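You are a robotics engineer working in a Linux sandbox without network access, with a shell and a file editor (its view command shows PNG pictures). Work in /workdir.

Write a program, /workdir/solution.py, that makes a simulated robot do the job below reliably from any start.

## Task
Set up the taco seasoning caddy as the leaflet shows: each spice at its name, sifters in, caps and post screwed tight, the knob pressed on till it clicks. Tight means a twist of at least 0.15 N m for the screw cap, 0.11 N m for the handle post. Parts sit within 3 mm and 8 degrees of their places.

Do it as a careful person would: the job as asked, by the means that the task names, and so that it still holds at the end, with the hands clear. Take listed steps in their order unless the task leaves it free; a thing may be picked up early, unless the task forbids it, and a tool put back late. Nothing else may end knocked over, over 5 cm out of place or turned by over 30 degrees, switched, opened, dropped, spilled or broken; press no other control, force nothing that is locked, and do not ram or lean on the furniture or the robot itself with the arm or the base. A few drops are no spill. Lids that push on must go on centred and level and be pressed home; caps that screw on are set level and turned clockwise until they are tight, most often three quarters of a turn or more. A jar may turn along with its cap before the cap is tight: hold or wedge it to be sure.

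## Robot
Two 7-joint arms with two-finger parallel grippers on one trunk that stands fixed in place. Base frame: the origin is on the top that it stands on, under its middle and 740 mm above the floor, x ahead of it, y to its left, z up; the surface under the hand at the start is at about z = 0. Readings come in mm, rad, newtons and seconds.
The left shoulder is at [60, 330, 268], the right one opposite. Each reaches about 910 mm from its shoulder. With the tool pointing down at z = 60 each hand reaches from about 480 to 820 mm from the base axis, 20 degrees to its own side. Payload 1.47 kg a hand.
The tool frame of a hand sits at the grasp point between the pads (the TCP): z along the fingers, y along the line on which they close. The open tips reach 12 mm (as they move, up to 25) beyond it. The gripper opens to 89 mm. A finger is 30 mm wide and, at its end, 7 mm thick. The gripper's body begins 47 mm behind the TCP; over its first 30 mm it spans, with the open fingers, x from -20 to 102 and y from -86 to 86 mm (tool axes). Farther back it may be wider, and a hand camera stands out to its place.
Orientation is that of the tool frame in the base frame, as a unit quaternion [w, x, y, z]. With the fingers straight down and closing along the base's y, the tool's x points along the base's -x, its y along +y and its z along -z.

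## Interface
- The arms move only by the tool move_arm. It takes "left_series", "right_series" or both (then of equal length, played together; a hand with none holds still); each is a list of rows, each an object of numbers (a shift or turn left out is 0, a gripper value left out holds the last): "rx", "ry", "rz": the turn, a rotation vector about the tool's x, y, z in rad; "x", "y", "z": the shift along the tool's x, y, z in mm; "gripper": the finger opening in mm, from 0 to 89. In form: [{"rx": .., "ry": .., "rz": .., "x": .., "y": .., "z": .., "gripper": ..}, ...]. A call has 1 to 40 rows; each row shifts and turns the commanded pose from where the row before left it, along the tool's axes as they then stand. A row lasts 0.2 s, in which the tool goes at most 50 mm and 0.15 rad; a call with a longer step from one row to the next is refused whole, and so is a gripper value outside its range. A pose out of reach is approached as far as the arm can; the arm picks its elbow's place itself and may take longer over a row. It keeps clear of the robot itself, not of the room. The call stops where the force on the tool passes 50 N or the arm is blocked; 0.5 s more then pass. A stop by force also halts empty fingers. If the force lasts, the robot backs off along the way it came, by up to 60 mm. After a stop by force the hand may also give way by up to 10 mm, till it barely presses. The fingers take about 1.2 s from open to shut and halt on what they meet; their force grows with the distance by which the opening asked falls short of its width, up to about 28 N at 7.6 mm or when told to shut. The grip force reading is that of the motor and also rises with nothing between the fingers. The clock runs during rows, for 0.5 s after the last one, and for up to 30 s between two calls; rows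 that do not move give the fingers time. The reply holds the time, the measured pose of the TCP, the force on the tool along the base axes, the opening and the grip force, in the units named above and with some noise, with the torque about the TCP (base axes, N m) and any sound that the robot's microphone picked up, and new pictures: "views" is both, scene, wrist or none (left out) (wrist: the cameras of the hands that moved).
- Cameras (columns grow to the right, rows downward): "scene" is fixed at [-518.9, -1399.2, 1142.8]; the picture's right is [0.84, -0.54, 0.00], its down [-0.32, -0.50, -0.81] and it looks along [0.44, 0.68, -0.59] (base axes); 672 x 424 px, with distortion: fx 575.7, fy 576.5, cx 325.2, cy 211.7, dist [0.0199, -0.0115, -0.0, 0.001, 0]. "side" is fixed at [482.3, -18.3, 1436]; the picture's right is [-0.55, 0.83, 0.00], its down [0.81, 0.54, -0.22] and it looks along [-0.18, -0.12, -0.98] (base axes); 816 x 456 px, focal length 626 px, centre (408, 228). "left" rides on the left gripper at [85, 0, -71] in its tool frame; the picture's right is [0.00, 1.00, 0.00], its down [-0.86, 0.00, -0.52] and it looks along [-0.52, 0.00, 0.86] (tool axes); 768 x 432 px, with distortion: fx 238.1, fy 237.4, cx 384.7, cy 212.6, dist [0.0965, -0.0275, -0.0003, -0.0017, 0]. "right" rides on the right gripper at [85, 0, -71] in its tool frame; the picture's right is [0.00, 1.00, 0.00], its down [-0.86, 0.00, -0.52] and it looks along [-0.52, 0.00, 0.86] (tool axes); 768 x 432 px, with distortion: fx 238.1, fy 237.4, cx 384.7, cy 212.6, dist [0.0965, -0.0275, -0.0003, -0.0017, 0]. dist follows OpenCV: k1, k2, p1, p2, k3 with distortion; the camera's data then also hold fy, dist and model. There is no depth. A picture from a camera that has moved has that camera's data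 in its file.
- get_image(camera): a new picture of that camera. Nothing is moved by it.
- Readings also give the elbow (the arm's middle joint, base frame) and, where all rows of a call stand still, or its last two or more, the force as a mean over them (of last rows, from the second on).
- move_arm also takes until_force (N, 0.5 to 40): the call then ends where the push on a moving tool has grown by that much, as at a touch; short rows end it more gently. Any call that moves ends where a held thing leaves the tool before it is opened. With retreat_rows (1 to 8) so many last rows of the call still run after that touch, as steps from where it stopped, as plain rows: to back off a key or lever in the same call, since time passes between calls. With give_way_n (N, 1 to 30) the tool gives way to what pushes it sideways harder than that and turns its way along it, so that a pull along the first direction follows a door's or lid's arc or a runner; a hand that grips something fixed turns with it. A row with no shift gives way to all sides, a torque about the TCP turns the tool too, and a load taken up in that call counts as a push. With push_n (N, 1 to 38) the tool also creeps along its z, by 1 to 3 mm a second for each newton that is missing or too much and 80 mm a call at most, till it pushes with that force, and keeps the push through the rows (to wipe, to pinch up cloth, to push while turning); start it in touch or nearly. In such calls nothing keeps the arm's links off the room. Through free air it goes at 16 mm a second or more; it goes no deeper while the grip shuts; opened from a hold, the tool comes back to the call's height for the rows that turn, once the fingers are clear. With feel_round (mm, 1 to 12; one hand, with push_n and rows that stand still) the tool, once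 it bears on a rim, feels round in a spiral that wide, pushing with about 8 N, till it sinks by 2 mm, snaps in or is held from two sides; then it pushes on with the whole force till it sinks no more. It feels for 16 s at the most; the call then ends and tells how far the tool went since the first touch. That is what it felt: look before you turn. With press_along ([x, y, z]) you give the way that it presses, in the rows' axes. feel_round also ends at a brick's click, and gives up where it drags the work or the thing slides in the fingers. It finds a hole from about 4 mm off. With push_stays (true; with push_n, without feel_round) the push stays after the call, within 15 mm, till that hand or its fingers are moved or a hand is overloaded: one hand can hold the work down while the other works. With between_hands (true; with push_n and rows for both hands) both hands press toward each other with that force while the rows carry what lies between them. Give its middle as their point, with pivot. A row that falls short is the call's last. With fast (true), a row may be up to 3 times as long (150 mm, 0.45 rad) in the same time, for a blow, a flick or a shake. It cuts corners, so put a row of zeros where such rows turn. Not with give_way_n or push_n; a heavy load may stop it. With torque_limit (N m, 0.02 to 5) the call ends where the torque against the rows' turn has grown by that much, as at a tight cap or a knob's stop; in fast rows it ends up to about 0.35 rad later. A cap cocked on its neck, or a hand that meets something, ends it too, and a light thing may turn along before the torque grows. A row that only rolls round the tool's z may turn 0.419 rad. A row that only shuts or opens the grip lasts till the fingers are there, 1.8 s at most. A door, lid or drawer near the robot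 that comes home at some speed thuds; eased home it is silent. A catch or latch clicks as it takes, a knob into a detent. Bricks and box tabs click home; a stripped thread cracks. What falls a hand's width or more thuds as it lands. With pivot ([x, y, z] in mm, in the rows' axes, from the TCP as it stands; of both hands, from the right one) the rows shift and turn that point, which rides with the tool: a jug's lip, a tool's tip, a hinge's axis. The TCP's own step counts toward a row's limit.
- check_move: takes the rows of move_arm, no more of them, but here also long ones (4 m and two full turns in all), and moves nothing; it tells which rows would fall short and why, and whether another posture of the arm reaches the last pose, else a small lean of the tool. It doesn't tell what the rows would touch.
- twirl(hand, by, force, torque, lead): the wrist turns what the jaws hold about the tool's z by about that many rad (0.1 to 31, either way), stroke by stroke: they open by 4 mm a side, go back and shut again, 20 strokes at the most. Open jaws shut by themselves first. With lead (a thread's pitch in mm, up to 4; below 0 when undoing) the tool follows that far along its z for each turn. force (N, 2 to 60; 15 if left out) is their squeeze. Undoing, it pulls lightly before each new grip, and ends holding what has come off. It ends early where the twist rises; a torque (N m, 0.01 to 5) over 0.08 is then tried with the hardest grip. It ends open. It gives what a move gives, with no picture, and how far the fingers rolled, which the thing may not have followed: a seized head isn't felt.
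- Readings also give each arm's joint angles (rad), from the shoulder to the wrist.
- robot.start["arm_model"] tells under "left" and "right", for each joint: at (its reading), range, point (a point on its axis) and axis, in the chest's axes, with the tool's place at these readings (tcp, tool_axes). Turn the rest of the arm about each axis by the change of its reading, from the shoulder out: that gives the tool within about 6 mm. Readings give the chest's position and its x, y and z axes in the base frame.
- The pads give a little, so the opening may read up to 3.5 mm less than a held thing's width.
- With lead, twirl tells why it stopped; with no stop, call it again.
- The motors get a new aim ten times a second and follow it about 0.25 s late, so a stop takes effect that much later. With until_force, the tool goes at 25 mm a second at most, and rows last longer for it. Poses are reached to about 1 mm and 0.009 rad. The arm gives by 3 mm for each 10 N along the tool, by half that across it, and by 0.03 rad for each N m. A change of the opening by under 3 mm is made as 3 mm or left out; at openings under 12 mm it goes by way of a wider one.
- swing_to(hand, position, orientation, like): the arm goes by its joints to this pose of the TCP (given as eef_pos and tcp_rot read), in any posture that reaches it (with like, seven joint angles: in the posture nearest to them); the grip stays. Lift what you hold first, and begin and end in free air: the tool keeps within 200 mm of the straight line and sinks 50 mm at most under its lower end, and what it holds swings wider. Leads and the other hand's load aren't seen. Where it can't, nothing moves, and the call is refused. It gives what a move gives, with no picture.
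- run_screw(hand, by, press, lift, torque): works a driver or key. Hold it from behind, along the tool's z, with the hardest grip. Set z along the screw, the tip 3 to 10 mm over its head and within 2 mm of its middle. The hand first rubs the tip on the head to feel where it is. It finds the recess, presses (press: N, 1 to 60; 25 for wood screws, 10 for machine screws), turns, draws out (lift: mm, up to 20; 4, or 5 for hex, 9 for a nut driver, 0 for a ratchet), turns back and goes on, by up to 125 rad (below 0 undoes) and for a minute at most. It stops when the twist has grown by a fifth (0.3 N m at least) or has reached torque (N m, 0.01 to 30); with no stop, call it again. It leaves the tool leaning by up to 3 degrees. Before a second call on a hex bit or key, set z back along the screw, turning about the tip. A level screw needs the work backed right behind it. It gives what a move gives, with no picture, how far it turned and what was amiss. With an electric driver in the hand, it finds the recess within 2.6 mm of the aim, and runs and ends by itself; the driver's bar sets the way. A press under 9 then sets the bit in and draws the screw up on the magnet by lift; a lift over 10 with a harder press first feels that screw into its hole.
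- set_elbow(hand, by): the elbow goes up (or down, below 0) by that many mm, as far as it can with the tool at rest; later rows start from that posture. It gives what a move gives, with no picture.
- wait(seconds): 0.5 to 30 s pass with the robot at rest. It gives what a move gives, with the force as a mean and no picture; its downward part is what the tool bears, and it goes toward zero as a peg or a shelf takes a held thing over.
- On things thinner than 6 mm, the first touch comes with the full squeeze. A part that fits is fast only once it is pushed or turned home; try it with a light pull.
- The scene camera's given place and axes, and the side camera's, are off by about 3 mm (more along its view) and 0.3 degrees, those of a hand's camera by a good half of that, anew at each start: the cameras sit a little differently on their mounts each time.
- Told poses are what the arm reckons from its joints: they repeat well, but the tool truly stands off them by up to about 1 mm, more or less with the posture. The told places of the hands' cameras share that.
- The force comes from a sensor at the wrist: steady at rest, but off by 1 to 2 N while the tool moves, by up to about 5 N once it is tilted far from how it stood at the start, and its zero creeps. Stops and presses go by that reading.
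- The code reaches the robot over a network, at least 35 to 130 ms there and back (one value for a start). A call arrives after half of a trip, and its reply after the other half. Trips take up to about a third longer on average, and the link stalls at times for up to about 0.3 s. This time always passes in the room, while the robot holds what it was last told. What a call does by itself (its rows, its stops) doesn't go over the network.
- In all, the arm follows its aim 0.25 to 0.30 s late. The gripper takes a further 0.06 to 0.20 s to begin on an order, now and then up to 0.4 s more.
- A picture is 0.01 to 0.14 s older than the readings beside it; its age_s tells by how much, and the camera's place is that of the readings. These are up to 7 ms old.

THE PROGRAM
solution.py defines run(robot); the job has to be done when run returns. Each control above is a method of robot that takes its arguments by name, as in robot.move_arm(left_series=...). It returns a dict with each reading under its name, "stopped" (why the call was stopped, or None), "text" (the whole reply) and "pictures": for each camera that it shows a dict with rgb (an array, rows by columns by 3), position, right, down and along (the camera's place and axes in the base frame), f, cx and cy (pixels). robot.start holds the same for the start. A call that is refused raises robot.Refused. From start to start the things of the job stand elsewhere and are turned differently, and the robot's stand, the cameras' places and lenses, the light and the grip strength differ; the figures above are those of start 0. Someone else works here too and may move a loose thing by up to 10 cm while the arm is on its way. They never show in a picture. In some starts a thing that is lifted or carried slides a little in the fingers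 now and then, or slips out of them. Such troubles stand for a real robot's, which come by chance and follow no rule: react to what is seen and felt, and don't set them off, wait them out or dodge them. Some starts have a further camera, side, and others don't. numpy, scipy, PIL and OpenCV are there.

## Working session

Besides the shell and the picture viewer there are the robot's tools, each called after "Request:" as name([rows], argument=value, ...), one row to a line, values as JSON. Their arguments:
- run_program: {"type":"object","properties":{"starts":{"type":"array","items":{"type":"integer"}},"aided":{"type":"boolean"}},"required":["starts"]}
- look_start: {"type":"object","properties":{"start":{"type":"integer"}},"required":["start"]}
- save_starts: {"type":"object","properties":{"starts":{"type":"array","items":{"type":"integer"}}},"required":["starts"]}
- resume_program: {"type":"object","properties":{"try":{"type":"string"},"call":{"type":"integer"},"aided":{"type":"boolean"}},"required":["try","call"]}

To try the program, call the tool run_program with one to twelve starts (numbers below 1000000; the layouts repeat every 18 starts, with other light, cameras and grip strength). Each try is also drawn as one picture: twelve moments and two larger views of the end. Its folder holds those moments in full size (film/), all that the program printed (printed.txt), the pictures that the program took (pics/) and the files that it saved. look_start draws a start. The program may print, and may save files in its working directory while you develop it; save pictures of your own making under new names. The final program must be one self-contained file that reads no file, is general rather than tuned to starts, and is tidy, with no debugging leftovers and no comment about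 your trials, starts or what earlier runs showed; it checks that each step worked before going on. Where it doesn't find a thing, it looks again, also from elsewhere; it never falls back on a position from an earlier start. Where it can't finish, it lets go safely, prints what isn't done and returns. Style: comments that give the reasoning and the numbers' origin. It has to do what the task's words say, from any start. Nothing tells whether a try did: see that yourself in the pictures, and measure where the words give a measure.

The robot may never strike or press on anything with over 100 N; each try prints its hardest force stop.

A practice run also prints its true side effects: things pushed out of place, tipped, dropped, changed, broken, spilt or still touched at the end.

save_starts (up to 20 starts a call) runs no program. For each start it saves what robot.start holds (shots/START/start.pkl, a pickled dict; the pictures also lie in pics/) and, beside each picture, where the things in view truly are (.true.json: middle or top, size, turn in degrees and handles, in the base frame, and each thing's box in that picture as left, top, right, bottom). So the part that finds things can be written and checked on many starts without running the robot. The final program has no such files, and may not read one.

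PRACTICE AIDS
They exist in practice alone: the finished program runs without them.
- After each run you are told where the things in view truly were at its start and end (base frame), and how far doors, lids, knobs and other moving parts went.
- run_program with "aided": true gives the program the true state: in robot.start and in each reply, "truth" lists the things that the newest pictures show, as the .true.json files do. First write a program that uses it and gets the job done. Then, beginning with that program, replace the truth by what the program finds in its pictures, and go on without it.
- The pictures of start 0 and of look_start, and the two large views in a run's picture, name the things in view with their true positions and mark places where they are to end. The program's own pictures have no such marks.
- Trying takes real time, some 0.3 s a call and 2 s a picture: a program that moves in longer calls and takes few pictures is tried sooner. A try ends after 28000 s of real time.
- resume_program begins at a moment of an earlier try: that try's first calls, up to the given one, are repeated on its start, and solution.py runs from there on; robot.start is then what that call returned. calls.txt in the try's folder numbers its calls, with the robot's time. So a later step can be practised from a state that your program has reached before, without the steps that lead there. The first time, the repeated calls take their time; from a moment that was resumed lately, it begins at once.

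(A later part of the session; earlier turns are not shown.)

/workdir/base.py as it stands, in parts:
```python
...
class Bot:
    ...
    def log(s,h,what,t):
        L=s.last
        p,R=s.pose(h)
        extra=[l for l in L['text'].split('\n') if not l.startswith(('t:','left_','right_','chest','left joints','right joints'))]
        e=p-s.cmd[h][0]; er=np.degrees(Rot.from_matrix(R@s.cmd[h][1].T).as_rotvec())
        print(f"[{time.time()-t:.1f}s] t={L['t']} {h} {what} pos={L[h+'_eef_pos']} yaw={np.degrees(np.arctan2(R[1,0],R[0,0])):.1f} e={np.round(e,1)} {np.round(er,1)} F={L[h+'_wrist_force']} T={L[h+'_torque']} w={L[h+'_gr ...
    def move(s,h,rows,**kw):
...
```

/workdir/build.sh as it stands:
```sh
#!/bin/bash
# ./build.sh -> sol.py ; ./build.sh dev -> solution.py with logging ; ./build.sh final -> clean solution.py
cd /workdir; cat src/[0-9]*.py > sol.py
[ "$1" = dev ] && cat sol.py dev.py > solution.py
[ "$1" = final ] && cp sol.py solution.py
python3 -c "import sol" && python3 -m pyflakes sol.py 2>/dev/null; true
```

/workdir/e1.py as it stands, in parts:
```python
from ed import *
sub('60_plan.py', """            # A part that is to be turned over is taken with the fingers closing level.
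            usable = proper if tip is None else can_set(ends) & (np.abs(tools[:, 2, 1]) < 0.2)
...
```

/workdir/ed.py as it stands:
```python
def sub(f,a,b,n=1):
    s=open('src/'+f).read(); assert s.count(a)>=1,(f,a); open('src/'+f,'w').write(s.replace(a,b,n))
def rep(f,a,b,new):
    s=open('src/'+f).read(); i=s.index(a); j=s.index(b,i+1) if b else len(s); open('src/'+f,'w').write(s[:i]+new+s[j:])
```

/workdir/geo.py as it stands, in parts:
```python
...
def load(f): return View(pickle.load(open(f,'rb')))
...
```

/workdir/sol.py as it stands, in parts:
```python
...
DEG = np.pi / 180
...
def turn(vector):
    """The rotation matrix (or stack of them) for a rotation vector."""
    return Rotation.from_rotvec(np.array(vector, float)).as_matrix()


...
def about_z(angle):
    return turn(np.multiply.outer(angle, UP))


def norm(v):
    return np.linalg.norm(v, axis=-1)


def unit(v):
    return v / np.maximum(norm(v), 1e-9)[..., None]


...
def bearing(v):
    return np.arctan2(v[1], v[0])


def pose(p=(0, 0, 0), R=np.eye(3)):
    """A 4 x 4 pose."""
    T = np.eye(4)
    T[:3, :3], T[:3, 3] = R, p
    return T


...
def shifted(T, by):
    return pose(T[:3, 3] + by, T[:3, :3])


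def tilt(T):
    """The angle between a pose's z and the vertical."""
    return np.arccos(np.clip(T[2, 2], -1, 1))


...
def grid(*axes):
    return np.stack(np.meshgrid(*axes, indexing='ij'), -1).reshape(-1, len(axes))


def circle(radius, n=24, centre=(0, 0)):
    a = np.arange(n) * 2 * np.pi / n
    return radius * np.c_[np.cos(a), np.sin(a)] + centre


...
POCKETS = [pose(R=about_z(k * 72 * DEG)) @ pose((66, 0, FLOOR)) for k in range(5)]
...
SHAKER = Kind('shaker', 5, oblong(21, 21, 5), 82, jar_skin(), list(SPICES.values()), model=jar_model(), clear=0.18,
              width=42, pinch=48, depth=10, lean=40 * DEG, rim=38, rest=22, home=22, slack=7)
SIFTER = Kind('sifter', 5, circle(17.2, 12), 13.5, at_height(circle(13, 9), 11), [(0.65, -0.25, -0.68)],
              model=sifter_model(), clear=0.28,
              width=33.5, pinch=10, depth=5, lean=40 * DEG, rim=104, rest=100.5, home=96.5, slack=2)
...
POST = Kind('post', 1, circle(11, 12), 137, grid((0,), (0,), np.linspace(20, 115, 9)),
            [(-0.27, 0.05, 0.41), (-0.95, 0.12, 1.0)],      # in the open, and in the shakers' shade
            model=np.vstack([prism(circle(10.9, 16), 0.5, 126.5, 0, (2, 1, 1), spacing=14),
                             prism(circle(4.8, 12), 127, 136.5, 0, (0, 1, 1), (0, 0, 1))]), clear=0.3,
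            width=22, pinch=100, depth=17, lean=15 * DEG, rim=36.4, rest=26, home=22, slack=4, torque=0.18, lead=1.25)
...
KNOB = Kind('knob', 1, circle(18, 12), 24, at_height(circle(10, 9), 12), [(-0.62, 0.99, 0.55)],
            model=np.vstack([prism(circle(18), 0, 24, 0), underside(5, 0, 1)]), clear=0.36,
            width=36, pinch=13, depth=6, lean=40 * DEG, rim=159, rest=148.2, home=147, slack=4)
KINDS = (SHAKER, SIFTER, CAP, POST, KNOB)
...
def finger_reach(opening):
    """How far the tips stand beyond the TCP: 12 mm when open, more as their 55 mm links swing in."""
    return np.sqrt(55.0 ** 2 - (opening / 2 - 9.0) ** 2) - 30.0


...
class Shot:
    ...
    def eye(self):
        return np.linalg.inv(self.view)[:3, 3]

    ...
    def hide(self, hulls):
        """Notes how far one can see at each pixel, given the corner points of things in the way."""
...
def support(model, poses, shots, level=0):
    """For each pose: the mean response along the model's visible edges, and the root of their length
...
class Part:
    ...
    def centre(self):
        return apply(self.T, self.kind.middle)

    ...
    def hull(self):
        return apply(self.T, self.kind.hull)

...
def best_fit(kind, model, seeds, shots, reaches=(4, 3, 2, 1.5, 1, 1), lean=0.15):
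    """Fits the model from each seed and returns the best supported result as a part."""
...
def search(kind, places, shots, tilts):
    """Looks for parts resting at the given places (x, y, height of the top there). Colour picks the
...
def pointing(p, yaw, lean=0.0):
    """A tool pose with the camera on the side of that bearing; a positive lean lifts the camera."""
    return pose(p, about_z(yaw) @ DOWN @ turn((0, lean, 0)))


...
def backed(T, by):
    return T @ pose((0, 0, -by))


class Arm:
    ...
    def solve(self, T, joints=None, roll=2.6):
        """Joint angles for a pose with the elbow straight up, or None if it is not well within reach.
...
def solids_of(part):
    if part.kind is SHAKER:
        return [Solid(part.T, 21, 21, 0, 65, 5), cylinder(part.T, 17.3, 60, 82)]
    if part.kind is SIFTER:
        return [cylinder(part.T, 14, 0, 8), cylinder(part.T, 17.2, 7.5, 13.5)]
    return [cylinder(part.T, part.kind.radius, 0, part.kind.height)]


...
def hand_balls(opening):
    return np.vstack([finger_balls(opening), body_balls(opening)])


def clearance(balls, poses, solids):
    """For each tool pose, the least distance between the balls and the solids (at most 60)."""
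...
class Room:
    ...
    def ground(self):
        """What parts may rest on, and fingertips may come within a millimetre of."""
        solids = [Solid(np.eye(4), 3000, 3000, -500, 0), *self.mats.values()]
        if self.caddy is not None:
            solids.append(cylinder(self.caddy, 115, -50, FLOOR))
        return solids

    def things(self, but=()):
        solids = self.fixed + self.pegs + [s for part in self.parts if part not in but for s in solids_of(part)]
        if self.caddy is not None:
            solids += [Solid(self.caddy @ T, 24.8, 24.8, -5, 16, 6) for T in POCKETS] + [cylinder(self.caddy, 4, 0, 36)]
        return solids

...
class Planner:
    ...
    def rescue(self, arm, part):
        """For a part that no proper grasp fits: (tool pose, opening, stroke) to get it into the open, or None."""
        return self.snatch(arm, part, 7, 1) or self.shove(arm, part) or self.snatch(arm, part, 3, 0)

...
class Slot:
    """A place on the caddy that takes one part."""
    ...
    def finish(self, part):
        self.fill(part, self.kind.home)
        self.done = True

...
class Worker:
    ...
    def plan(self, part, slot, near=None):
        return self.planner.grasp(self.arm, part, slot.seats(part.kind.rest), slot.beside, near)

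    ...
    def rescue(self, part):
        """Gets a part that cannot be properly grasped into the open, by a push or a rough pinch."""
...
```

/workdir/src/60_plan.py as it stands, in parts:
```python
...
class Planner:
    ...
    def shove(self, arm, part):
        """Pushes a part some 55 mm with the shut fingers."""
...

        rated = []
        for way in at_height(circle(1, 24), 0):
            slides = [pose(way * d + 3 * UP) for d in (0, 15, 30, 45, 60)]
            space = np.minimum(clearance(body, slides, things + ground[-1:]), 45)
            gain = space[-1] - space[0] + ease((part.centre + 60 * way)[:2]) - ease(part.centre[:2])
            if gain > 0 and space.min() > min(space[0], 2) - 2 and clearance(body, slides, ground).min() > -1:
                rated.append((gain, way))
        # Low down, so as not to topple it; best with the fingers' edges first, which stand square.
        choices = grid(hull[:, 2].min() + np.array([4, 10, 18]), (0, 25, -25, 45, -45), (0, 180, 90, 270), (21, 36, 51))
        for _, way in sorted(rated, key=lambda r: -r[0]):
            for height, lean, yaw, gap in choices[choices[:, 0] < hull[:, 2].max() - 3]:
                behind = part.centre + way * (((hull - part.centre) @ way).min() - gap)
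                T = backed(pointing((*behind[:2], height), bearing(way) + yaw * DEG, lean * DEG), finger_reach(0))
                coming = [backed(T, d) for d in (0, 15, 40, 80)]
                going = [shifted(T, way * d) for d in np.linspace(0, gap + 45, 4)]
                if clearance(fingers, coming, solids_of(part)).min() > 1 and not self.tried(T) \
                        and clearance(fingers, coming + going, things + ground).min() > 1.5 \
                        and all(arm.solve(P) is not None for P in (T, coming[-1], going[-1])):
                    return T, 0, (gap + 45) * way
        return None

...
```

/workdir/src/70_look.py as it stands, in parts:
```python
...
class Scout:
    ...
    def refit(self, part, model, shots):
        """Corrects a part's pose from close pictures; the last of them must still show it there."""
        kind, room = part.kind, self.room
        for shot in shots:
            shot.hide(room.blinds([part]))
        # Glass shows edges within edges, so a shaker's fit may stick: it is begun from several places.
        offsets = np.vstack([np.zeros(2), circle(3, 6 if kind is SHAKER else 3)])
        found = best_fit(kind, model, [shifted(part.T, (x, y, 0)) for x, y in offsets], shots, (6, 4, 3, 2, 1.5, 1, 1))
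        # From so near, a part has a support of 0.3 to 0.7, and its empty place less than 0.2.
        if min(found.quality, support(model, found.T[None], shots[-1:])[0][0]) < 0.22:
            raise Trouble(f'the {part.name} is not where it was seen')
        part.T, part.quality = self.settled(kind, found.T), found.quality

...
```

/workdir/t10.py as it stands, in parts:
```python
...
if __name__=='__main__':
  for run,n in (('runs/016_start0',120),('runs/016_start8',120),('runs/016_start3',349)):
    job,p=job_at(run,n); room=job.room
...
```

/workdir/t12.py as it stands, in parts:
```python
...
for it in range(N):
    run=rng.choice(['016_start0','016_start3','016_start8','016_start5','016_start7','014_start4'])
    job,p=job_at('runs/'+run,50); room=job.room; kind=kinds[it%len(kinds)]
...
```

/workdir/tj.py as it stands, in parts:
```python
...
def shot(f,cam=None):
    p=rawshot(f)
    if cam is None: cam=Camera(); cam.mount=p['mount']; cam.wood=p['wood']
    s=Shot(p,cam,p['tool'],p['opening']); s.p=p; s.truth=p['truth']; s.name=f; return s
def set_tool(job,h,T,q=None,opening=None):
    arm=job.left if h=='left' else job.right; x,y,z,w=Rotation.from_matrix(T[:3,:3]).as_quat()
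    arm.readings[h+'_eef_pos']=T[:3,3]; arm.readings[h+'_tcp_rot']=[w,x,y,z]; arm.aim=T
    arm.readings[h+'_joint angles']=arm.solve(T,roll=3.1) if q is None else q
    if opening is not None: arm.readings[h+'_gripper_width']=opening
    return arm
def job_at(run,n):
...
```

```bash
cd /workdir && cat > t62.py <<'EOF'
# Monte Carlo: a part near the wall
from fake import *
rng=np.random.default_rng(int(sys.argv[1])); N=int(sys.argv[2]); kinds=[KD[k] for k in sys.argv[3].split(',')]
cnt={}
for it in range(N):
    run=rng.choice(['016_start0','016_start3','016_start8','016_start5','016_start7'])
    job,p=job_at('runs/'+run,50); room=job.room; kind=kinds[it%len(kinds)]
    room.parts=[q for q in room.parts if q.kind is POST and kind is SHAKER or KINDS.index(q.kind)>KINDS.index(kind)]; room.mounted={}
    a=Slot(room,POST,'p',np.eye(4)); slot=Slot(room,kind,'k',np.eye(4) if kind in (POST,KNOB) else POCKETS[0],a if kind is KNOB else None)
    if kind is KNOB: a.finish(Part(POST,np.eye(4)))
    part=Part(kind,np.eye(4)); room.parts.append(part); arm=job.left if kind in (SHAKER,POST) else job.right
    tl=rng.choice({SHAKER:[90,90,0],POST:[90],SIFTER:[0,180,67]}.get(kind,[0,180,90,90])); az=rng.uniform(0,6.3); R=about_z(az)@turn((0,tl*DEG,0))
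    gap=rng.uniform(0,float(os.environ.get('G',70))); y=arm.side*rng.uniform(260,480)
    part.T=room.leaflet@pose((195-gap-(kind.hull@R[0]).max(),y,-(kind.hull@R[2]).min()),R)
    if os.environ.get('I') and str(it) not in os.environ['I'].split(','): continue
    for a_ in job.arms: set_tool(job,a_.name,pointing((300,a_.side*580,240),a_.side*30*DEG),opening=60)
    t=time.time(); r=None
    res='grasp' if job.workers[arm].plan(part,slot) else 'BAD' if not (r:=job.planner.rescue(arm,part)) else 'snatch' if r[2] is None else 'shove'
    cnt[kind.name,res]=cnt.get((kind.name,res),0)+1
    if res!='grasp' or os.environ.get('V'): print(res,it,run[-1],kind.name,f'gap {gap:.0f} at {part.centre[:2].round()} reach {norm(part.centre[:2]-arm.base):.0f} tilt {tl} az {az/DEG:.0f}',r and r[2] is not None and r[2].round(),f'{time.time()-t:.1f}s',flush=True)
print(sorted(cnt.items()))
EOF
(OMP_NUM_THREADS=1 timeout 560 python3 t62.py 1 50 jar,post > tmp/a.txt 2>&1 &  OMP_NUM_THREADS=1 timeout 560 python3 t62.py 2 60 sifter,cap,knob > tmp/b.txt 2>&1; wait); sort -k4,4 -k6n tmp/a.txt; sort -k4,4 -k6n tmp/b.txt
```

```text
[(('post', 'BAD'), 5), (('post', 'grasp'), 18), (('post', 'shove'), 2), (('shaker', 'BAD'), 1), (('shaker', 'grasp'), 19), (('shaker', 'shove'), 5)]
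BAD 29 0 post gap 5 at [702. 181.] reach 659 tilt 90 az 93 None 1.4s
shove 7 7 post gap 11 at [592. 572.] reach 585 tilt 90 az 100 [ -0. -66.   0.] 1.5s
BAD 41 7 post gap 13 at [612. 310.] reach 552 tilt 90 az 265 None 1.0s
BAD 5 8 post gap 20 at [671. 184.] reach 628 tilt 90 az 271 None 0.8s
BAD 45 0 post gap 25 at [681. 128.] reach 653 tilt 90 az 274 None 1.2s
BAD 39 0 post gap 37 at [666.  20.] reach 681 tilt 90 az 277 None 0.8s
shove 13 8 post gap 55 at [615. 120.] reach 593 tilt 90 az 247 [64. 17.  0.] 2.0s
shove 14 7 shaker gap 6 at [589. 518.] reach 562 tilt 90 az 69 [ -0. -66.   0.] 2.1s
shove 0 8 shaker gap 10 at [635. 340.] reach 575 tilt 90 az 343 [-33.  57.   0.] 1.6s
shove 28 3 shaker gap 14 at [665. 467.] reach 620 tilt 90 az 196 [-33. -57.   0.] 1.4s
BAD 24 0 shaker gap 28 at [669.  57.] reach 668 tilt 0 az 64 None 1.0s
shove 26 3 shaker gap 46 at [655. 355.] reach 596 tilt 0 az 262 [-47. -47.   0.] 0.9s
shove 12 8 shaker gap 53 at [608. 170.] reach 571 tilt 90 az 184 [-33.  57.   0.] 0.9s
[(('cap', 'grasp'), 20), (('knob', 'grasp'), 19), (('knob', 'snatch'), 1), (('sifter', 'BAD'), 1), (('sifter', 'grasp'), 18), (('sifter', 'snatch'), 1)]
snatch 26 5 knob gap 4 at [ 683. -414.] reach 628 tilt 90 az 347 False 1.0s
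BAD 27 7 sifter gap 4 at [ 655. -267.] reach 598 tilt 180 az 278 None 3.7s
snatch 24 5 sifter gap 10 at [ 675. -411.] reach 620 tilt 180 az 2 False 1.5s
```

```bash
cd /workdir && python3 - <<'EOF'
from ed import *
rep('60_plan.py','''        # Low down, so as not to topple it; best with''','''                coming = ''','''        # Low down, so as not to topple it; best with the fingers' edges first, which stand square. Near the wall
        # the hand has to lean sideways, and reach over the part.
        choices = grid((0, 40, -40), hull[:, 2].min() + np.array([4, 10, 18, 32]), (0, 25, -25, 45, -45), (0, 180, 90, 270), (14, 21, 36, 51))
        choices = choices[choices[:, 1] < hull[:, 2].max() - 3]
        for _, way in sorted(rated, key=lambda r: -r[0]):
            for side, height, lean, yaw, gap in choices:
                behind = part.centre + way * (((hull - part.centre) @ way).min() - gap)
                T = pointing((*behind[:2], height), bearing(way) + yaw * DEG, lean * DEG) @ pose(R=turn((side * DEG, 0, 0)))
                T = backed(T, finger_reach(0))
''')
EOF
./build.sh; cat > t63.py <<'EOF'
from fake import *
job,p=job_at('runs/030_start455622',182); room=job.room
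part=next(q for q in room.parts if q.name=='OREGANO'); print(part.centre)
for dx in (0,10,20,-10):
  for dz in (0,15,-30):
    q=Part(SHAKER,shifted(pose(part.centre)@pose(R=about_z(dz*DEG))@pose(-part.centre)@part.T,(dx,0,0))); room.parts=[x for x in room.parts if x.name not in('OREGANO','shaker')]+[q]
    t=time.time(); r=job.planner.shove(job.left,q); print(dx,dz,r and (r[0][:3,3].round(),r[0][:3,2].round(2),r[0][:3,0].round(2),r[2].round()),round(time.time()-t,1))
EOF
python3 t63.py
```

```text
[678.79702039 306.62013168  20.46339566]
0 0 None 7.5
0 15 None 6.5
0 -30 (array([707., 359.,  47.]), array([ 0.5 , -0.5 , -0.71]), array([-0.5 ,  0.5 , -0.71]), array([-42., -42.,   0.])) 6.9
10 0 None 7.5
10 15 None 7.7
10 -30 (array([703., 366.,  47.]), array([ 0.61, -0.35, -0.71]), array([-0.61,  0.35, -0.71]), array([-30., -51.,   0.])) 8.2
20 0 None 8.5
20 15 None 8.3
20 -30 (array([701., 377.,  33.]), array([ 0.54, -0.48, -0.69]), array([ 0.23,  0.88, -0.42]), array([-15., -57.,   0.])) 9.3
-10 0 None 6.8
-10 15 (array([705., 333.,  47.]), array([ 0.48, -0.54, -0.69]), array([-0.88, -0.23, -0.42]), array([-64., -17.,   0.])) 5.6
-10 -30 (array([699., 277.,  47.]), array([ 0.5 , -0.5 , -0.71]), array([-0.5 ,  0.5 , -0.71]), array([-57.,  57.,   0.])) 2.9
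```

```bash
cd /workdir && cat > t63.py <<'EOF'
from fake import *
job,p=job_at('runs/030_start455622',182); room=job.room; arm=job.left
part=next(q for q in room.parts if q.name=='OREGANO'); print(part.centre, room.leaflet[:3,3])
hull=part.hull; fingers=hand_balls(0); things,ground=room.things([part]),room.ground()
for lean in (20,30,40,45,50,60): print(lean,[ (lambda j:None if j is None else j.round(2)[[3,5]].tolist())(arm.solve(pointing((x,307,50),np.pi,-lean*DEG),roll=3.1)) for x in (660,700)], [ (lambda j:None if j is None else j.round(2)[[3,5,6]].tolist())(arm.solve(pointing((x,307,50),0,lean*DEG),roll=3.1)) for x in (660,700)])
for a in (180,165,195,150,210):
  way=about_z(a*DEG)[:,0]; best=[]
  for side,height,lean,yaw,gap in grid((0,20,-20,30,-30,40,-40),(18,26,32,37),(0,25,-25,35,-35,45,-45),(0,180,90,270),(2,6,10,14,21)):
    behind=part.centre+way*(((hull-part.centre)@way).min()-gap)
    T=backed(pointing((*behind[:2],height),bearing(way)+yaw*DEG,lean*DEG)@pose(R=turn((side*DEG,0,0))),finger_reach(0))
    coming=[backed(T,d) for d in (0,15,40,80)]
    c=min(clearance(fingers,coming,solids_of(part)).min(),clearance(fingers,coming,things+ground).min())
    if c>0.5: best.append((round(c,1),side,height,lean,yaw,gap,arm.solve(T) is not None,arm.solve(coming[-1]) is not None))
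  print(a,len(best)); [print('   ',[float(x) for x in b]) for b in sorted(best,reverse=True)[:6]]
EOF
python3 t63.py
```

```text
[678.79702039 306.62013168  20.46339566] [536.16664477  -3.75981175   0.        ]
20 [None, None] [None, [1.86, 0.32, 0.07]]
30 [None, None] [None, None]
40 [None, None] [None, None]
45 [None, None] [None, None]
50 [None, None] [None, None]
60 [None, None] [None, None]
180 1
    [3.0, -40.0, 37.0, 0.0, 270.0, 14.0, 0.0, 0.0]
165 5
    [1.7, -40.0, 37.0, 0.0, 270.0, 21.0, 0.0, 0.0]
    [1.2, -40.0, 32.0, 0.0, 270.0, 21.0, 0.0, 0.0]
    [1.1, -40.0, 37.0, 0.0, 270.0, 14.0, 0.0, 0.0]
    [0.6, -30.0, 37.0, 0.0, 270.0, 14.0, 0.0, 0.0]
    [0.6, -30.0, 32.0, 0.0, 270.0, 14.0, 0.0, 0.0]
195 2
    [1.3, 30.0, 37.0, 25.0, 90.0, 6.0, 0.0, 0.0]
    [1.3, -30.0, 37.0, -25.0, 270.0, 6.0, 0.0, 0.0]
150 2
    [1.4, 40.0, 37.0, 0.0, 90.0, 10.0, 0.0, 0.0]
    [0.8, 40.0, 37.0, 0.0, 90.0, 14.0, 0.0, 0.0]
210 7
    [1.0, 30.0, 37.0, 35.0, 90.0, 6.0, 0.0, 0.0]
    [1.0, -30.0, 37.0, -35.0, 270.0, 6.0, 0.0, 0.0]
    [0.9, 40.0, 37.0, 25.0, 90.0, 6.0, 0.0, 0.0]
    [0.9, -40.0, 37.0, -25.0, 270.0, 6.0, 0.0, 0.0]
    [0.8, -20.0, 37.0, -25.0, 270.0, 2.0, 0.0, 0.0]
    [0.6, 20.0, 37.0, 45.0, 90.0, 6.0, 1.0, 1.0]
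```

```bash
cd /workdir && cp tmp/src_ctx11/60_plan.py src/60_plan.py && ./build.sh && cat > t64.py <<'EOF'
import re, glob, collections, numpy as np
rows=collections.defaultdict(list); tr=collections.Counter(); fc=[]; rp=[]; ch=collections.defaultdict(list)
for f in sorted(glob.glob('runs/*/log.txt')):
    if f.split('/')[1][:3]<'018': continue
    ls=[l for l in open(f) if '    . ' not in l]
    for i,l in enumerate(ls):
        m=re.search(r'\] refit (\S+).*? tilt (\S+) q (\S+) last (\S+)',l)
        if m:
            k=m[1] if m[1].islower() else 'shaker'; atgrasp='take_hold' in ls[i+1] if i+1<len(ls) else False
            rows[k,atgrasp].append((float(m[3]),float(m[4]),float(m[2]),f.split('/')[1],l.split(']')[0]))
        m=re.search(r'TROUBLE in (\w+) (.*)',l)
        if m: tr[m[1]+': '+re.sub(r'\d+','N',re.sub(r'(CHILLI|CUMIN|PAPRIKA|GARLIC|OREGANO)','JAR',m[2]))[:70]]+=1
        m=re.search(r'follow_caddy (\w+) .* q (\S+)',l)
        if m: fc.append(float(m[2]))
        m=re.search(r'read_pockets (\w+) (\S+)',l)
        if m: rp.append((m[1],float(m[2])))
for k,r in sorted(rows.items()):
    a=np.array([x[:2] for x in r]); print(k,len(r),'q',np.percentile(a[:,0],[0,3,10,50]).round(2),'last',np.percentile(a[:,1],[0,3,10,25,50]).round(2))
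print('caddy',np.percentile(fc,[0,0.5,2,10,50]),len(fc)); print(sorted(rp)[:5])
for k,v in tr.most_common(): print(v,k)
EOF
python3 t64.py
```

```text
('cap', False) 163 q [0.31 0.4  0.51 0.67] last [0.32 0.35 0.46 0.57 0.64]
('cap', True) 145 q [0.34 0.45 0.54 0.63] last [0.19 0.24 0.33 0.4  0.51]
('knob', False) 73 q [0.52 0.52 0.54 0.66] last [0.36 0.43 0.46 0.53 0.6 ]
('knob', True) 48 q [0.51 0.57 0.64 0.68] last [0.36 0.39 0.55 0.58 0.63]
('post', False) 38 q [0.43 0.47 0.5  0.59] last [0.35 0.4  0.45 0.5  0.53]
('post', True) 38 q [0.47 0.48 0.5  0.55] last [0.3  0.34 0.4  0.45 0.48]
('shaker', False) 311 q [0.22 0.32 0.37 0.47] last [0.07 0.2  0.31 0.37 0.45]
('shaker', True) 244 q [0.27 0.38 0.43 0.49] last [-0.02  0.14  0.23  0.32  0.41]
('sifter', False) 184 q [0.32 0.42 0.56 0.68] last [0.22 0.32 0.41 0.52 0.57]
('sifter', True) 173 q [0.28 0.39 0.5  0.62] last [0.07 0.14 0.21 0.31 0.41]
caddy [0.   0.37 0.41 0.47 0.55] 1537
[('True', 0.68), ('True', 0.69), ('True', 0.7), ('True', 0.7), ('True', 0.7)]
41 carry: dev drop
39 pick: there is no way to grasp the JAR
32 refit: the JAR is not where it was seen
29 advance: the JAR was set down for a better grasp
28 free_hand: the right hand fell N mm short
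18 advance: no shaker is to be found or grasped
17 carry: there is no free way for the JAR
15 advance: the sifter was set down for a better grasp
14 advance: no knob is to be found or grasped
13 advance: the JAR was taken out to get at the sifter
9 advance: the cap was set down for a better grasp
8 advance: dev drop
8 advance: no sifter is to be found or grasped
7 pick: the fingers met something on their way to the cap
7 carry: the JAR slipped in the fingers
7 advance: the JAR was taken out to get at the knob
6 advance: the post was set down for a better grasp
6 pick: the pose of the JAR is unclear
5 refit: the sifter is not where it was seen
4 advance: no post is to be found or grasped
3 carry: the left hand fell N mm short
3 inspect: the JAR does not sit right
3 check_hold: the post has slid in the fingers
3 carry: the sifter slipped in the fingers
3 refit: the cap is not where it was seen
2 carry: the JAR slipped out of the fingers
2 carry: the cap slipped out of the fingers
2 advance: the JAR was pushed into the open
2 advance: the JAR was taken out to get at the post
2 check_hold: the JAR has slid in the fingers
2 pick: the right hand fell N mm short
1 carry: the post slipped in the fingers
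1 pick: the cap slipped in the fingers
1 pick: the fingers met something on their way to the sifter
1 pick: the JAR slipped in the fingers
1 inspect: the post does not sit right
1 refit: the post is not where it was seen
1 carry: the right hand fell N mm short
1 pick: there is no way to grasp the sifter
1 carry: the cap slipped in the fingers
1 inspect: the cap of JAR does not sit right
1 carry: there is no free way for the cap
1 free_hand: the JAR slipped in the fingers
```

```bash
cd /workdir && cat > t65.py <<'EOF'
from tj import *
np.set_printoptions(precision=0,suppress=True)
for f in sorted(glob.glob('runs/*/log.txt')):
    run=os.path.dirname(f)
    if run[5:8]<'019': continue
    ls=[l for l in open(f) if '    . ' not in l]
    for i,l in enumerate(ls):
        m=re.search(r'^\[(\d+) .*TROUBLE in refit the (\S+)',l)
        if not m: continue
        n=int(m[1]); prev=next(x for x in ls[i::-1] if re.search(r'\] (choose ==|refit|rescue)',x))
        c=np.array(re.search(r'\[([^\[\]]*?)\]',prev.split(']',1)[1])[1].split(),float)
        g=f'{run}/s{n:04d}.pkl'
        if not os.path.exists(g): print(run[5:],n,'no shot'); continue
        p=pickle.load(open(g,'rb')); key=m[2].lower()
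        t=[t for t in p['truth'] or [] if key in t['name']]
        t=min(t,key=lambda t:norm(c-t['centre'])) if t else None
        d=t and norm(c-t['centre'])
        print('!!' if t and d<8 else '  ',run[5:],n,m[2],prev.split()[2],c,t and (round(d),t['tilt']))
EOF
python3 t65.py; grep -h "refit" runs/0[12][0189]*/log.txt runs/02[12]*/log.txt | grep -E "last (-0|0\.0|0\.1[0-5])" | cut -c1-150 | sort -u | head -30
```

```text
   019_start2003 109 GARLIC refit [271. 240.  48.] (162, 0)
   019_start2004 83 GARLIC refit [286. 235.  48.] (146, 0)
   019_start2008 56 CHILLI refit [440. 456.  76.] (164, 0)
   019_start2013 56 OREGANO refit [440. 544.  76.] (146, 0)
   019_start27 300 sifter refit [ 317. -189.   14.] (89, 0)
   019_start27 731 post choose [ 204. -251.   12.] (260, 79)
   020_start3001 128 OREGANO choose [468. 181.  48.] (82, 0)
!! 020_start3001 188 OREGANO refit [282.  47.  21.] (1, 90)
!! 020_start3001 218 OREGANO refit [282.  47.  21.] (1, 90)
   020_start3003 44 CUMIN choose [330. 248.  71.] (299, 0)
   020_start3005 111 PAPRIKA choose [271. 266.  48.] (60, 0)
   020_start3005 1068 GARLIC choose [314. 491.  18.] (462, 0)
   020_start3005 1095 GARLIC choose [451. 526.  20.] (492, 0)
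   020_start3005 1190 GARLIC choose [ 634. -759.   40.] (832, 0)
   020_start3008 86 CUMIN choose [320. 340.  48.] (52, 0)
   020_start3008 258 CUMIN choose [318. -75.  57.] (283, 90)
   020_start3008 325 CUMIN choose [318. -75.  57.] (283, 90)
   020_start3008 393 CUMIN choose [318. -75.  57.] (283, 90)
   020_start3008 460 CUMIN choose [318. -75.  57.] (283, 90)
   020_start3008 527 CUMIN choose [318. -75.  57.] (283, 90)
   020_start3008 594 CUMIN choose [318. -75.  57.] (283, 90)
   020_start3010 129 GARLIC choose [168. 265.  42.] (71, 0)
   021_start190 86 CUMIN choose [175. 426.  42.] (65, 0)
   021_start190 536 sifter choose [118. 301.  16.] (263, 0)
   021_start190 608 sifter choose [429. 151.  36.] (75, 0)
   021_start194 314 cap choose [ 337. -325.   19.] (60, 0)
   021_start3003 120 CUMIN choose [271. 540.  47.] (58, 0)
   021_start3003 749 CUMIN refit [ 430. -125.   19.] (285, 0)
!! 022_start190 163 CUMIN refit [179. 358.  21.] (1, 90)
   022_start190 409 cap choose [ 384. -164.   17.] (74, 0)
   022_start197 202 sifter choose [ 249. -190.   14.] (34, 0)
!! 022_start197 423 cap refit [ 481. -198.   18.] (1, 0)
   022_start3003 44 CUMIN choose [330. 248.  70.] (299, 0)
   022_start3010 122 CUMIN refit [170. 439.  36.] (74, 0)
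   022_start3010 299 CUMIN choose [316. 509.  20.] (404, 53)
   030_start455622 87 OREGANO choose [584. 323.  22.] (51, 90)
[110 181s] refit GARLIC [286.4 254.8  48. ] tilt 0.0 q 0.41 last 0.14 err [0.4 0.8 0. ] garlic tilt 0 tints [ 0.  0.  2. 92. 13.] 
[127 201s] refit CHILLI [532.3 187.3  21. ] tilt 90.0 q 0.50 last 0.14 err [ 1.3 -0.7  0. ] chilli tilt 90 tints [46. 20.  7.  0.  0.] 
[129 204s] refit CUMIN [183.5 318.2  21. ] tilt 90.0 q 0.48 last -0.02 err [1.5 0.2 0. ] cumin tilt 90 tints [ 2.  4. 86.  4. 12.] 
[167 352s] refit CHILLI [538. 270.  21.] tilt 90.0 q 0.50 last 0.03 err [-0.  1.  0.] chilli tilt 90 tints [66. 32.  0.  0.  0.] 
[193 331s] refit CUMIN [178.  357.9  21. ] tilt 90.0 q 0.43 last -0.02 err [ 0.  -0.1  0. ] cumin tilt 90 tints [ 2.  4. 84.  3. 11.] 
[199 325s] refit sifter [ 177.9 -238.2    6.8] tilt 0.0 q 0.59 last 0.07 err [-1.1  0.8 -0.2] sifter tilt 0 
[219 393s] refit GARLIC [374.9 393.5  28. ] tilt 90.0 q 0.38 last 0.15 err [-0.1  0.5  0. ] garlic tilt 90 tints [ 0.  0. 14. 55. 28.] 
[222 398s] refit GARLIC [375.  392.9  28. ] tilt 90.0 q 0.39 last 0.12 err [ 0.  -0.1  0. ] garlic tilt 90 tints [ 0.  1. 28. 28. 25.] 
[225 334s] refit sifter [ 222.8 -226.4   13.8] tilt 0.0 q 0.60 last 0.13 err [-0.2  0.6 -0.2] sifter tilt 0 
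[242 415s] refit OREGANO [531.2 204.2  21. ] tilt 90.0 q 0.55 last 0.11 err [-0.8 -0.8  0. ] oregano tilt 90 tints [ 0.  0.  0.  3. 72.] 
[248 420s] refit OREGANO [282.1  46.9  21. ] tilt 90.0 q 0.41 last 0.12 err [ 1.1 -0.1  0. ] oregano tilt 90 tints [ 0.  0.  2.  7. 42.] 
[255 383s] refit sifter [ 173.7 -247.7    6.8] tilt 0.0 q 0.53 last 0.14 err [-0.3  0.3 -0.2] sifter tilt 0 
[336 619s] refit sifter [ 316.6 -227.3   13.8] tilt 0.0 q 0.61 last 0.12 err [ 0.6  1.7 -0.2] sifter tilt 0 
[415 745s] refit sifter [ 587.3 -318.5    6.8] tilt 180.0 q 0.37 last 0.14  
[440 852s] refit sifter [ 317.7 -227.9   13.8] tilt 0.0 q 0.59 last 0.15 err [ 1.7  1.1 -0.2] sifter tilt 0 
[451 836s] refit sifter [ 562.1 -165.     6.8] tilt 180.0 q 0.39 last 0.07 err [ 1.1 -1.  -0.2] sifter tilt 180 
[453 796s] refit sifter [ 562.2 -120.8    6.8] tilt 180.0 q 0.38 last 0.11 err [-0.8 -1.8 -0.2] sifter tilt 180 
[474 807s] refit sifter [ 568.3 -436.7    6.8] tilt 180.0 q 0.44 last 0.15 err [ 0.3 -0.7 -0.2] sifter tilt 180 
[545 950s] refit sifter [ 547.7 -416.1    6.8] tilt 180.0 q 0.38 last 0.15 err [ 0.7 -1.1 -0.2] sifter tilt 180 
[609 1124s] refit CUMIN [322.8 -63.6  63. ] tilt 0.0 q 0.41 last 0.13 err [-2.2 -0.6  0. ] cumin tilt 0 tints [ 3. 11. 71.  3.  8.] 
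[718 1375s] refit CUMIN [326.8 -62.8  63. ] tilt 0.0 q 0.34 last 0.07 err [1.8 0.2 0. ] cumin tilt 0 tints [ 3. 11. 56.  1.  5.] 
[879 1750s] refit GARLIC [400.6  37.3  63. ] tilt 0.0 q 0.27 last 0.14 err [ 1.6 -1.7  0. ] garlic tilt 0 tints [0. 1. 9. 2. 5.] 
```

```bash
cd /workdir && cat > t66.py <<'EOF'
from tj import *
rng=np.random.default_rng(0); K={k.name:k for k in KINDS}; out=[]
for f in sorted(glob.glob('runs/02[0-2]*/log.txt')):
    run=os.path.dirname(f); fs=sorted(glob.glob(run+'/s[0-9]*.pkl')); idx={int(x[-8:-4]):i for i,x in enumerate(fs)}
    ls=[l for l in open(f) if '    . ' not in l]
    for i,l in enumerate(ls[:-1]):
        m=re.search(r'^\[(\d+) .*\] refit (\S+) \[(.*?)\] tilt (\S+) q (\S+) last (\S+)',l)
        fn=re.search(r'^\[(\d+) .*TROUBLE in refit the (\S+)',l) if (run[5:],l[1:4]) in (('020_start3001','188'),('020_start3001','218'),('022_start190','163'),('022_start197','423')) else None
        if fn: m=re.search(r'^\[(\d+) .*\] refit (\S+) \[(.*?)\] tilt (\S+) q (\S+) last (\S+)',ls[i-1]); n=int(fn[1])
        elif not m or 'take_hold' not in ls[i+1] or (float(m[6])>0.25 and rng.random()>0.12): continue
        else: n=int(m[1])
        shots=[shot(x) for x in fs[idx[n]-2:idx[n]+1]]; p=shots[-1].p; c=np.array(m[3].split(),float)
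        parts=[Part(K[q[0]],q[2]) for q in p['parts']]; part=min(parts,key=lambda q:norm(q.centre-c)); kind=part.kind
        for s in shots: s.hide([q.hull for q in parts if q is not part])
        offs=np.vstack([np.zeros(2),circle(3,3)])
        found=best_fit(kind,kind.model,[shifted(part.T,(x,y,0)) for x,y in offs],shots,(6,4,3,2,1.5,1,1))
        def stats(T,s): return [support(kind.model,T[None],[s],lv)[0][0] for lv in (0,1,2)]
        true=stats(found.T,shots[-1])
        # the same view with the part gone: the pose is put 50 mm farther along the camera's line on the table
        d=unit((found.centre-shots[-1].eye)*(1,1,0))*60; null=stats(shifted(found.T,d),shots[-1]); near=stats(shifted(found.T,unit(d)*8),shots[-1])
        out.append((kind.name,bool(fn),*true,*null,*near))
        if fn or true[0]<0.26: print(run[5:],n,kind.name,bool(fn),round(tilt(found.T)/DEG),np.round(true,2),np.round(null,2),np.round(near,2),flush=True)
a=np.array([o[2:] for o in out]); print(len(a)); print('true',np.percentile(a[:,:3],[0,5,50],axis=0).round(2).T.tolist()); print('null',np.percentile(a[:,3:6],[50,95,100],axis=0).round(2).T.tolist()); print('near',np.percentile(a[:,6:],[50,95,100],axis=0).round(2).T.tolist())
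EOF
timeout 570 python3 t66.py
```

```text
020_start3001 188 shaker True 90 [0.19 0.28 0.34] [-0.    0.06  0.1 ] [0.2  0.25 0.24]
020_start3001 218 shaker True 89 [0.19 0.27 0.33] [0.   0.06 0.11] [0.09 0.16 0.25]
020_start3001 248 shaker False 89 [0.22 0.27 0.35] [-0.    0.05  0.1 ] [0.06 0.11 0.22]
021_start194 254 sifter False 164 [0.23 0.29 0.31] [-0.03 -0.03  0.01] [0.06 0.07 0.12]
022_start190 163 shaker True 90 [0.21 0.29 0.36] [0.09 0.11 0.13] [0.15 0.2  0.26]
022_start197 423 cap True 1 [0.22 0.26 0.31] [-0.05 -0.08 -0.13] [0.08 0.11 0.16]
022_start3005 621 cap False 1 [0.25 0.28 0.27] [0.08 0.14 0.2 ] [0.01 0.04 0.07]
97
true [[0.19, 0.23, 0.47], [0.26, 0.29, 0.53], [0.27, 0.32, 0.5]]
null [[0.05, 0.17, 0.21], [0.06, 0.24, 0.28], [0.09, 0.32, 0.38]]
near [[0.09, 0.25, 0.29], [0.16, 0.33, 0.42], [0.24, 0.43, 0.56]]
```

```bash
cd /workdir && python3 - <<'EOF'
from ed import *
sub('70_look.py','''        # From so near, a part has a support of 0.3 to 0.7, and its empty place less than 0.2.
        if min(found.quality, support(model, found.T[None], shots[-1:])[0][0]) < 0.22:
''','''        # From so near, a part has a support of 0.3 to 0.7, between the fingers 0.2 or more; its empty place about 0.1.
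        if found.quality < 0.22 or support(model, found.T[None], shots[-1:])[0][0] < 0.17:
''')
EOF
./build.sh final; python3 -c "import ast;ast.parse(open('/workdir/solution.py').read())"; diff <(cat tmp/src_ctx11/[0-9]*.py) solution.py | grep -c '^[<>]'; cp solution.py tmp/final_031.py
```

```text
44
```

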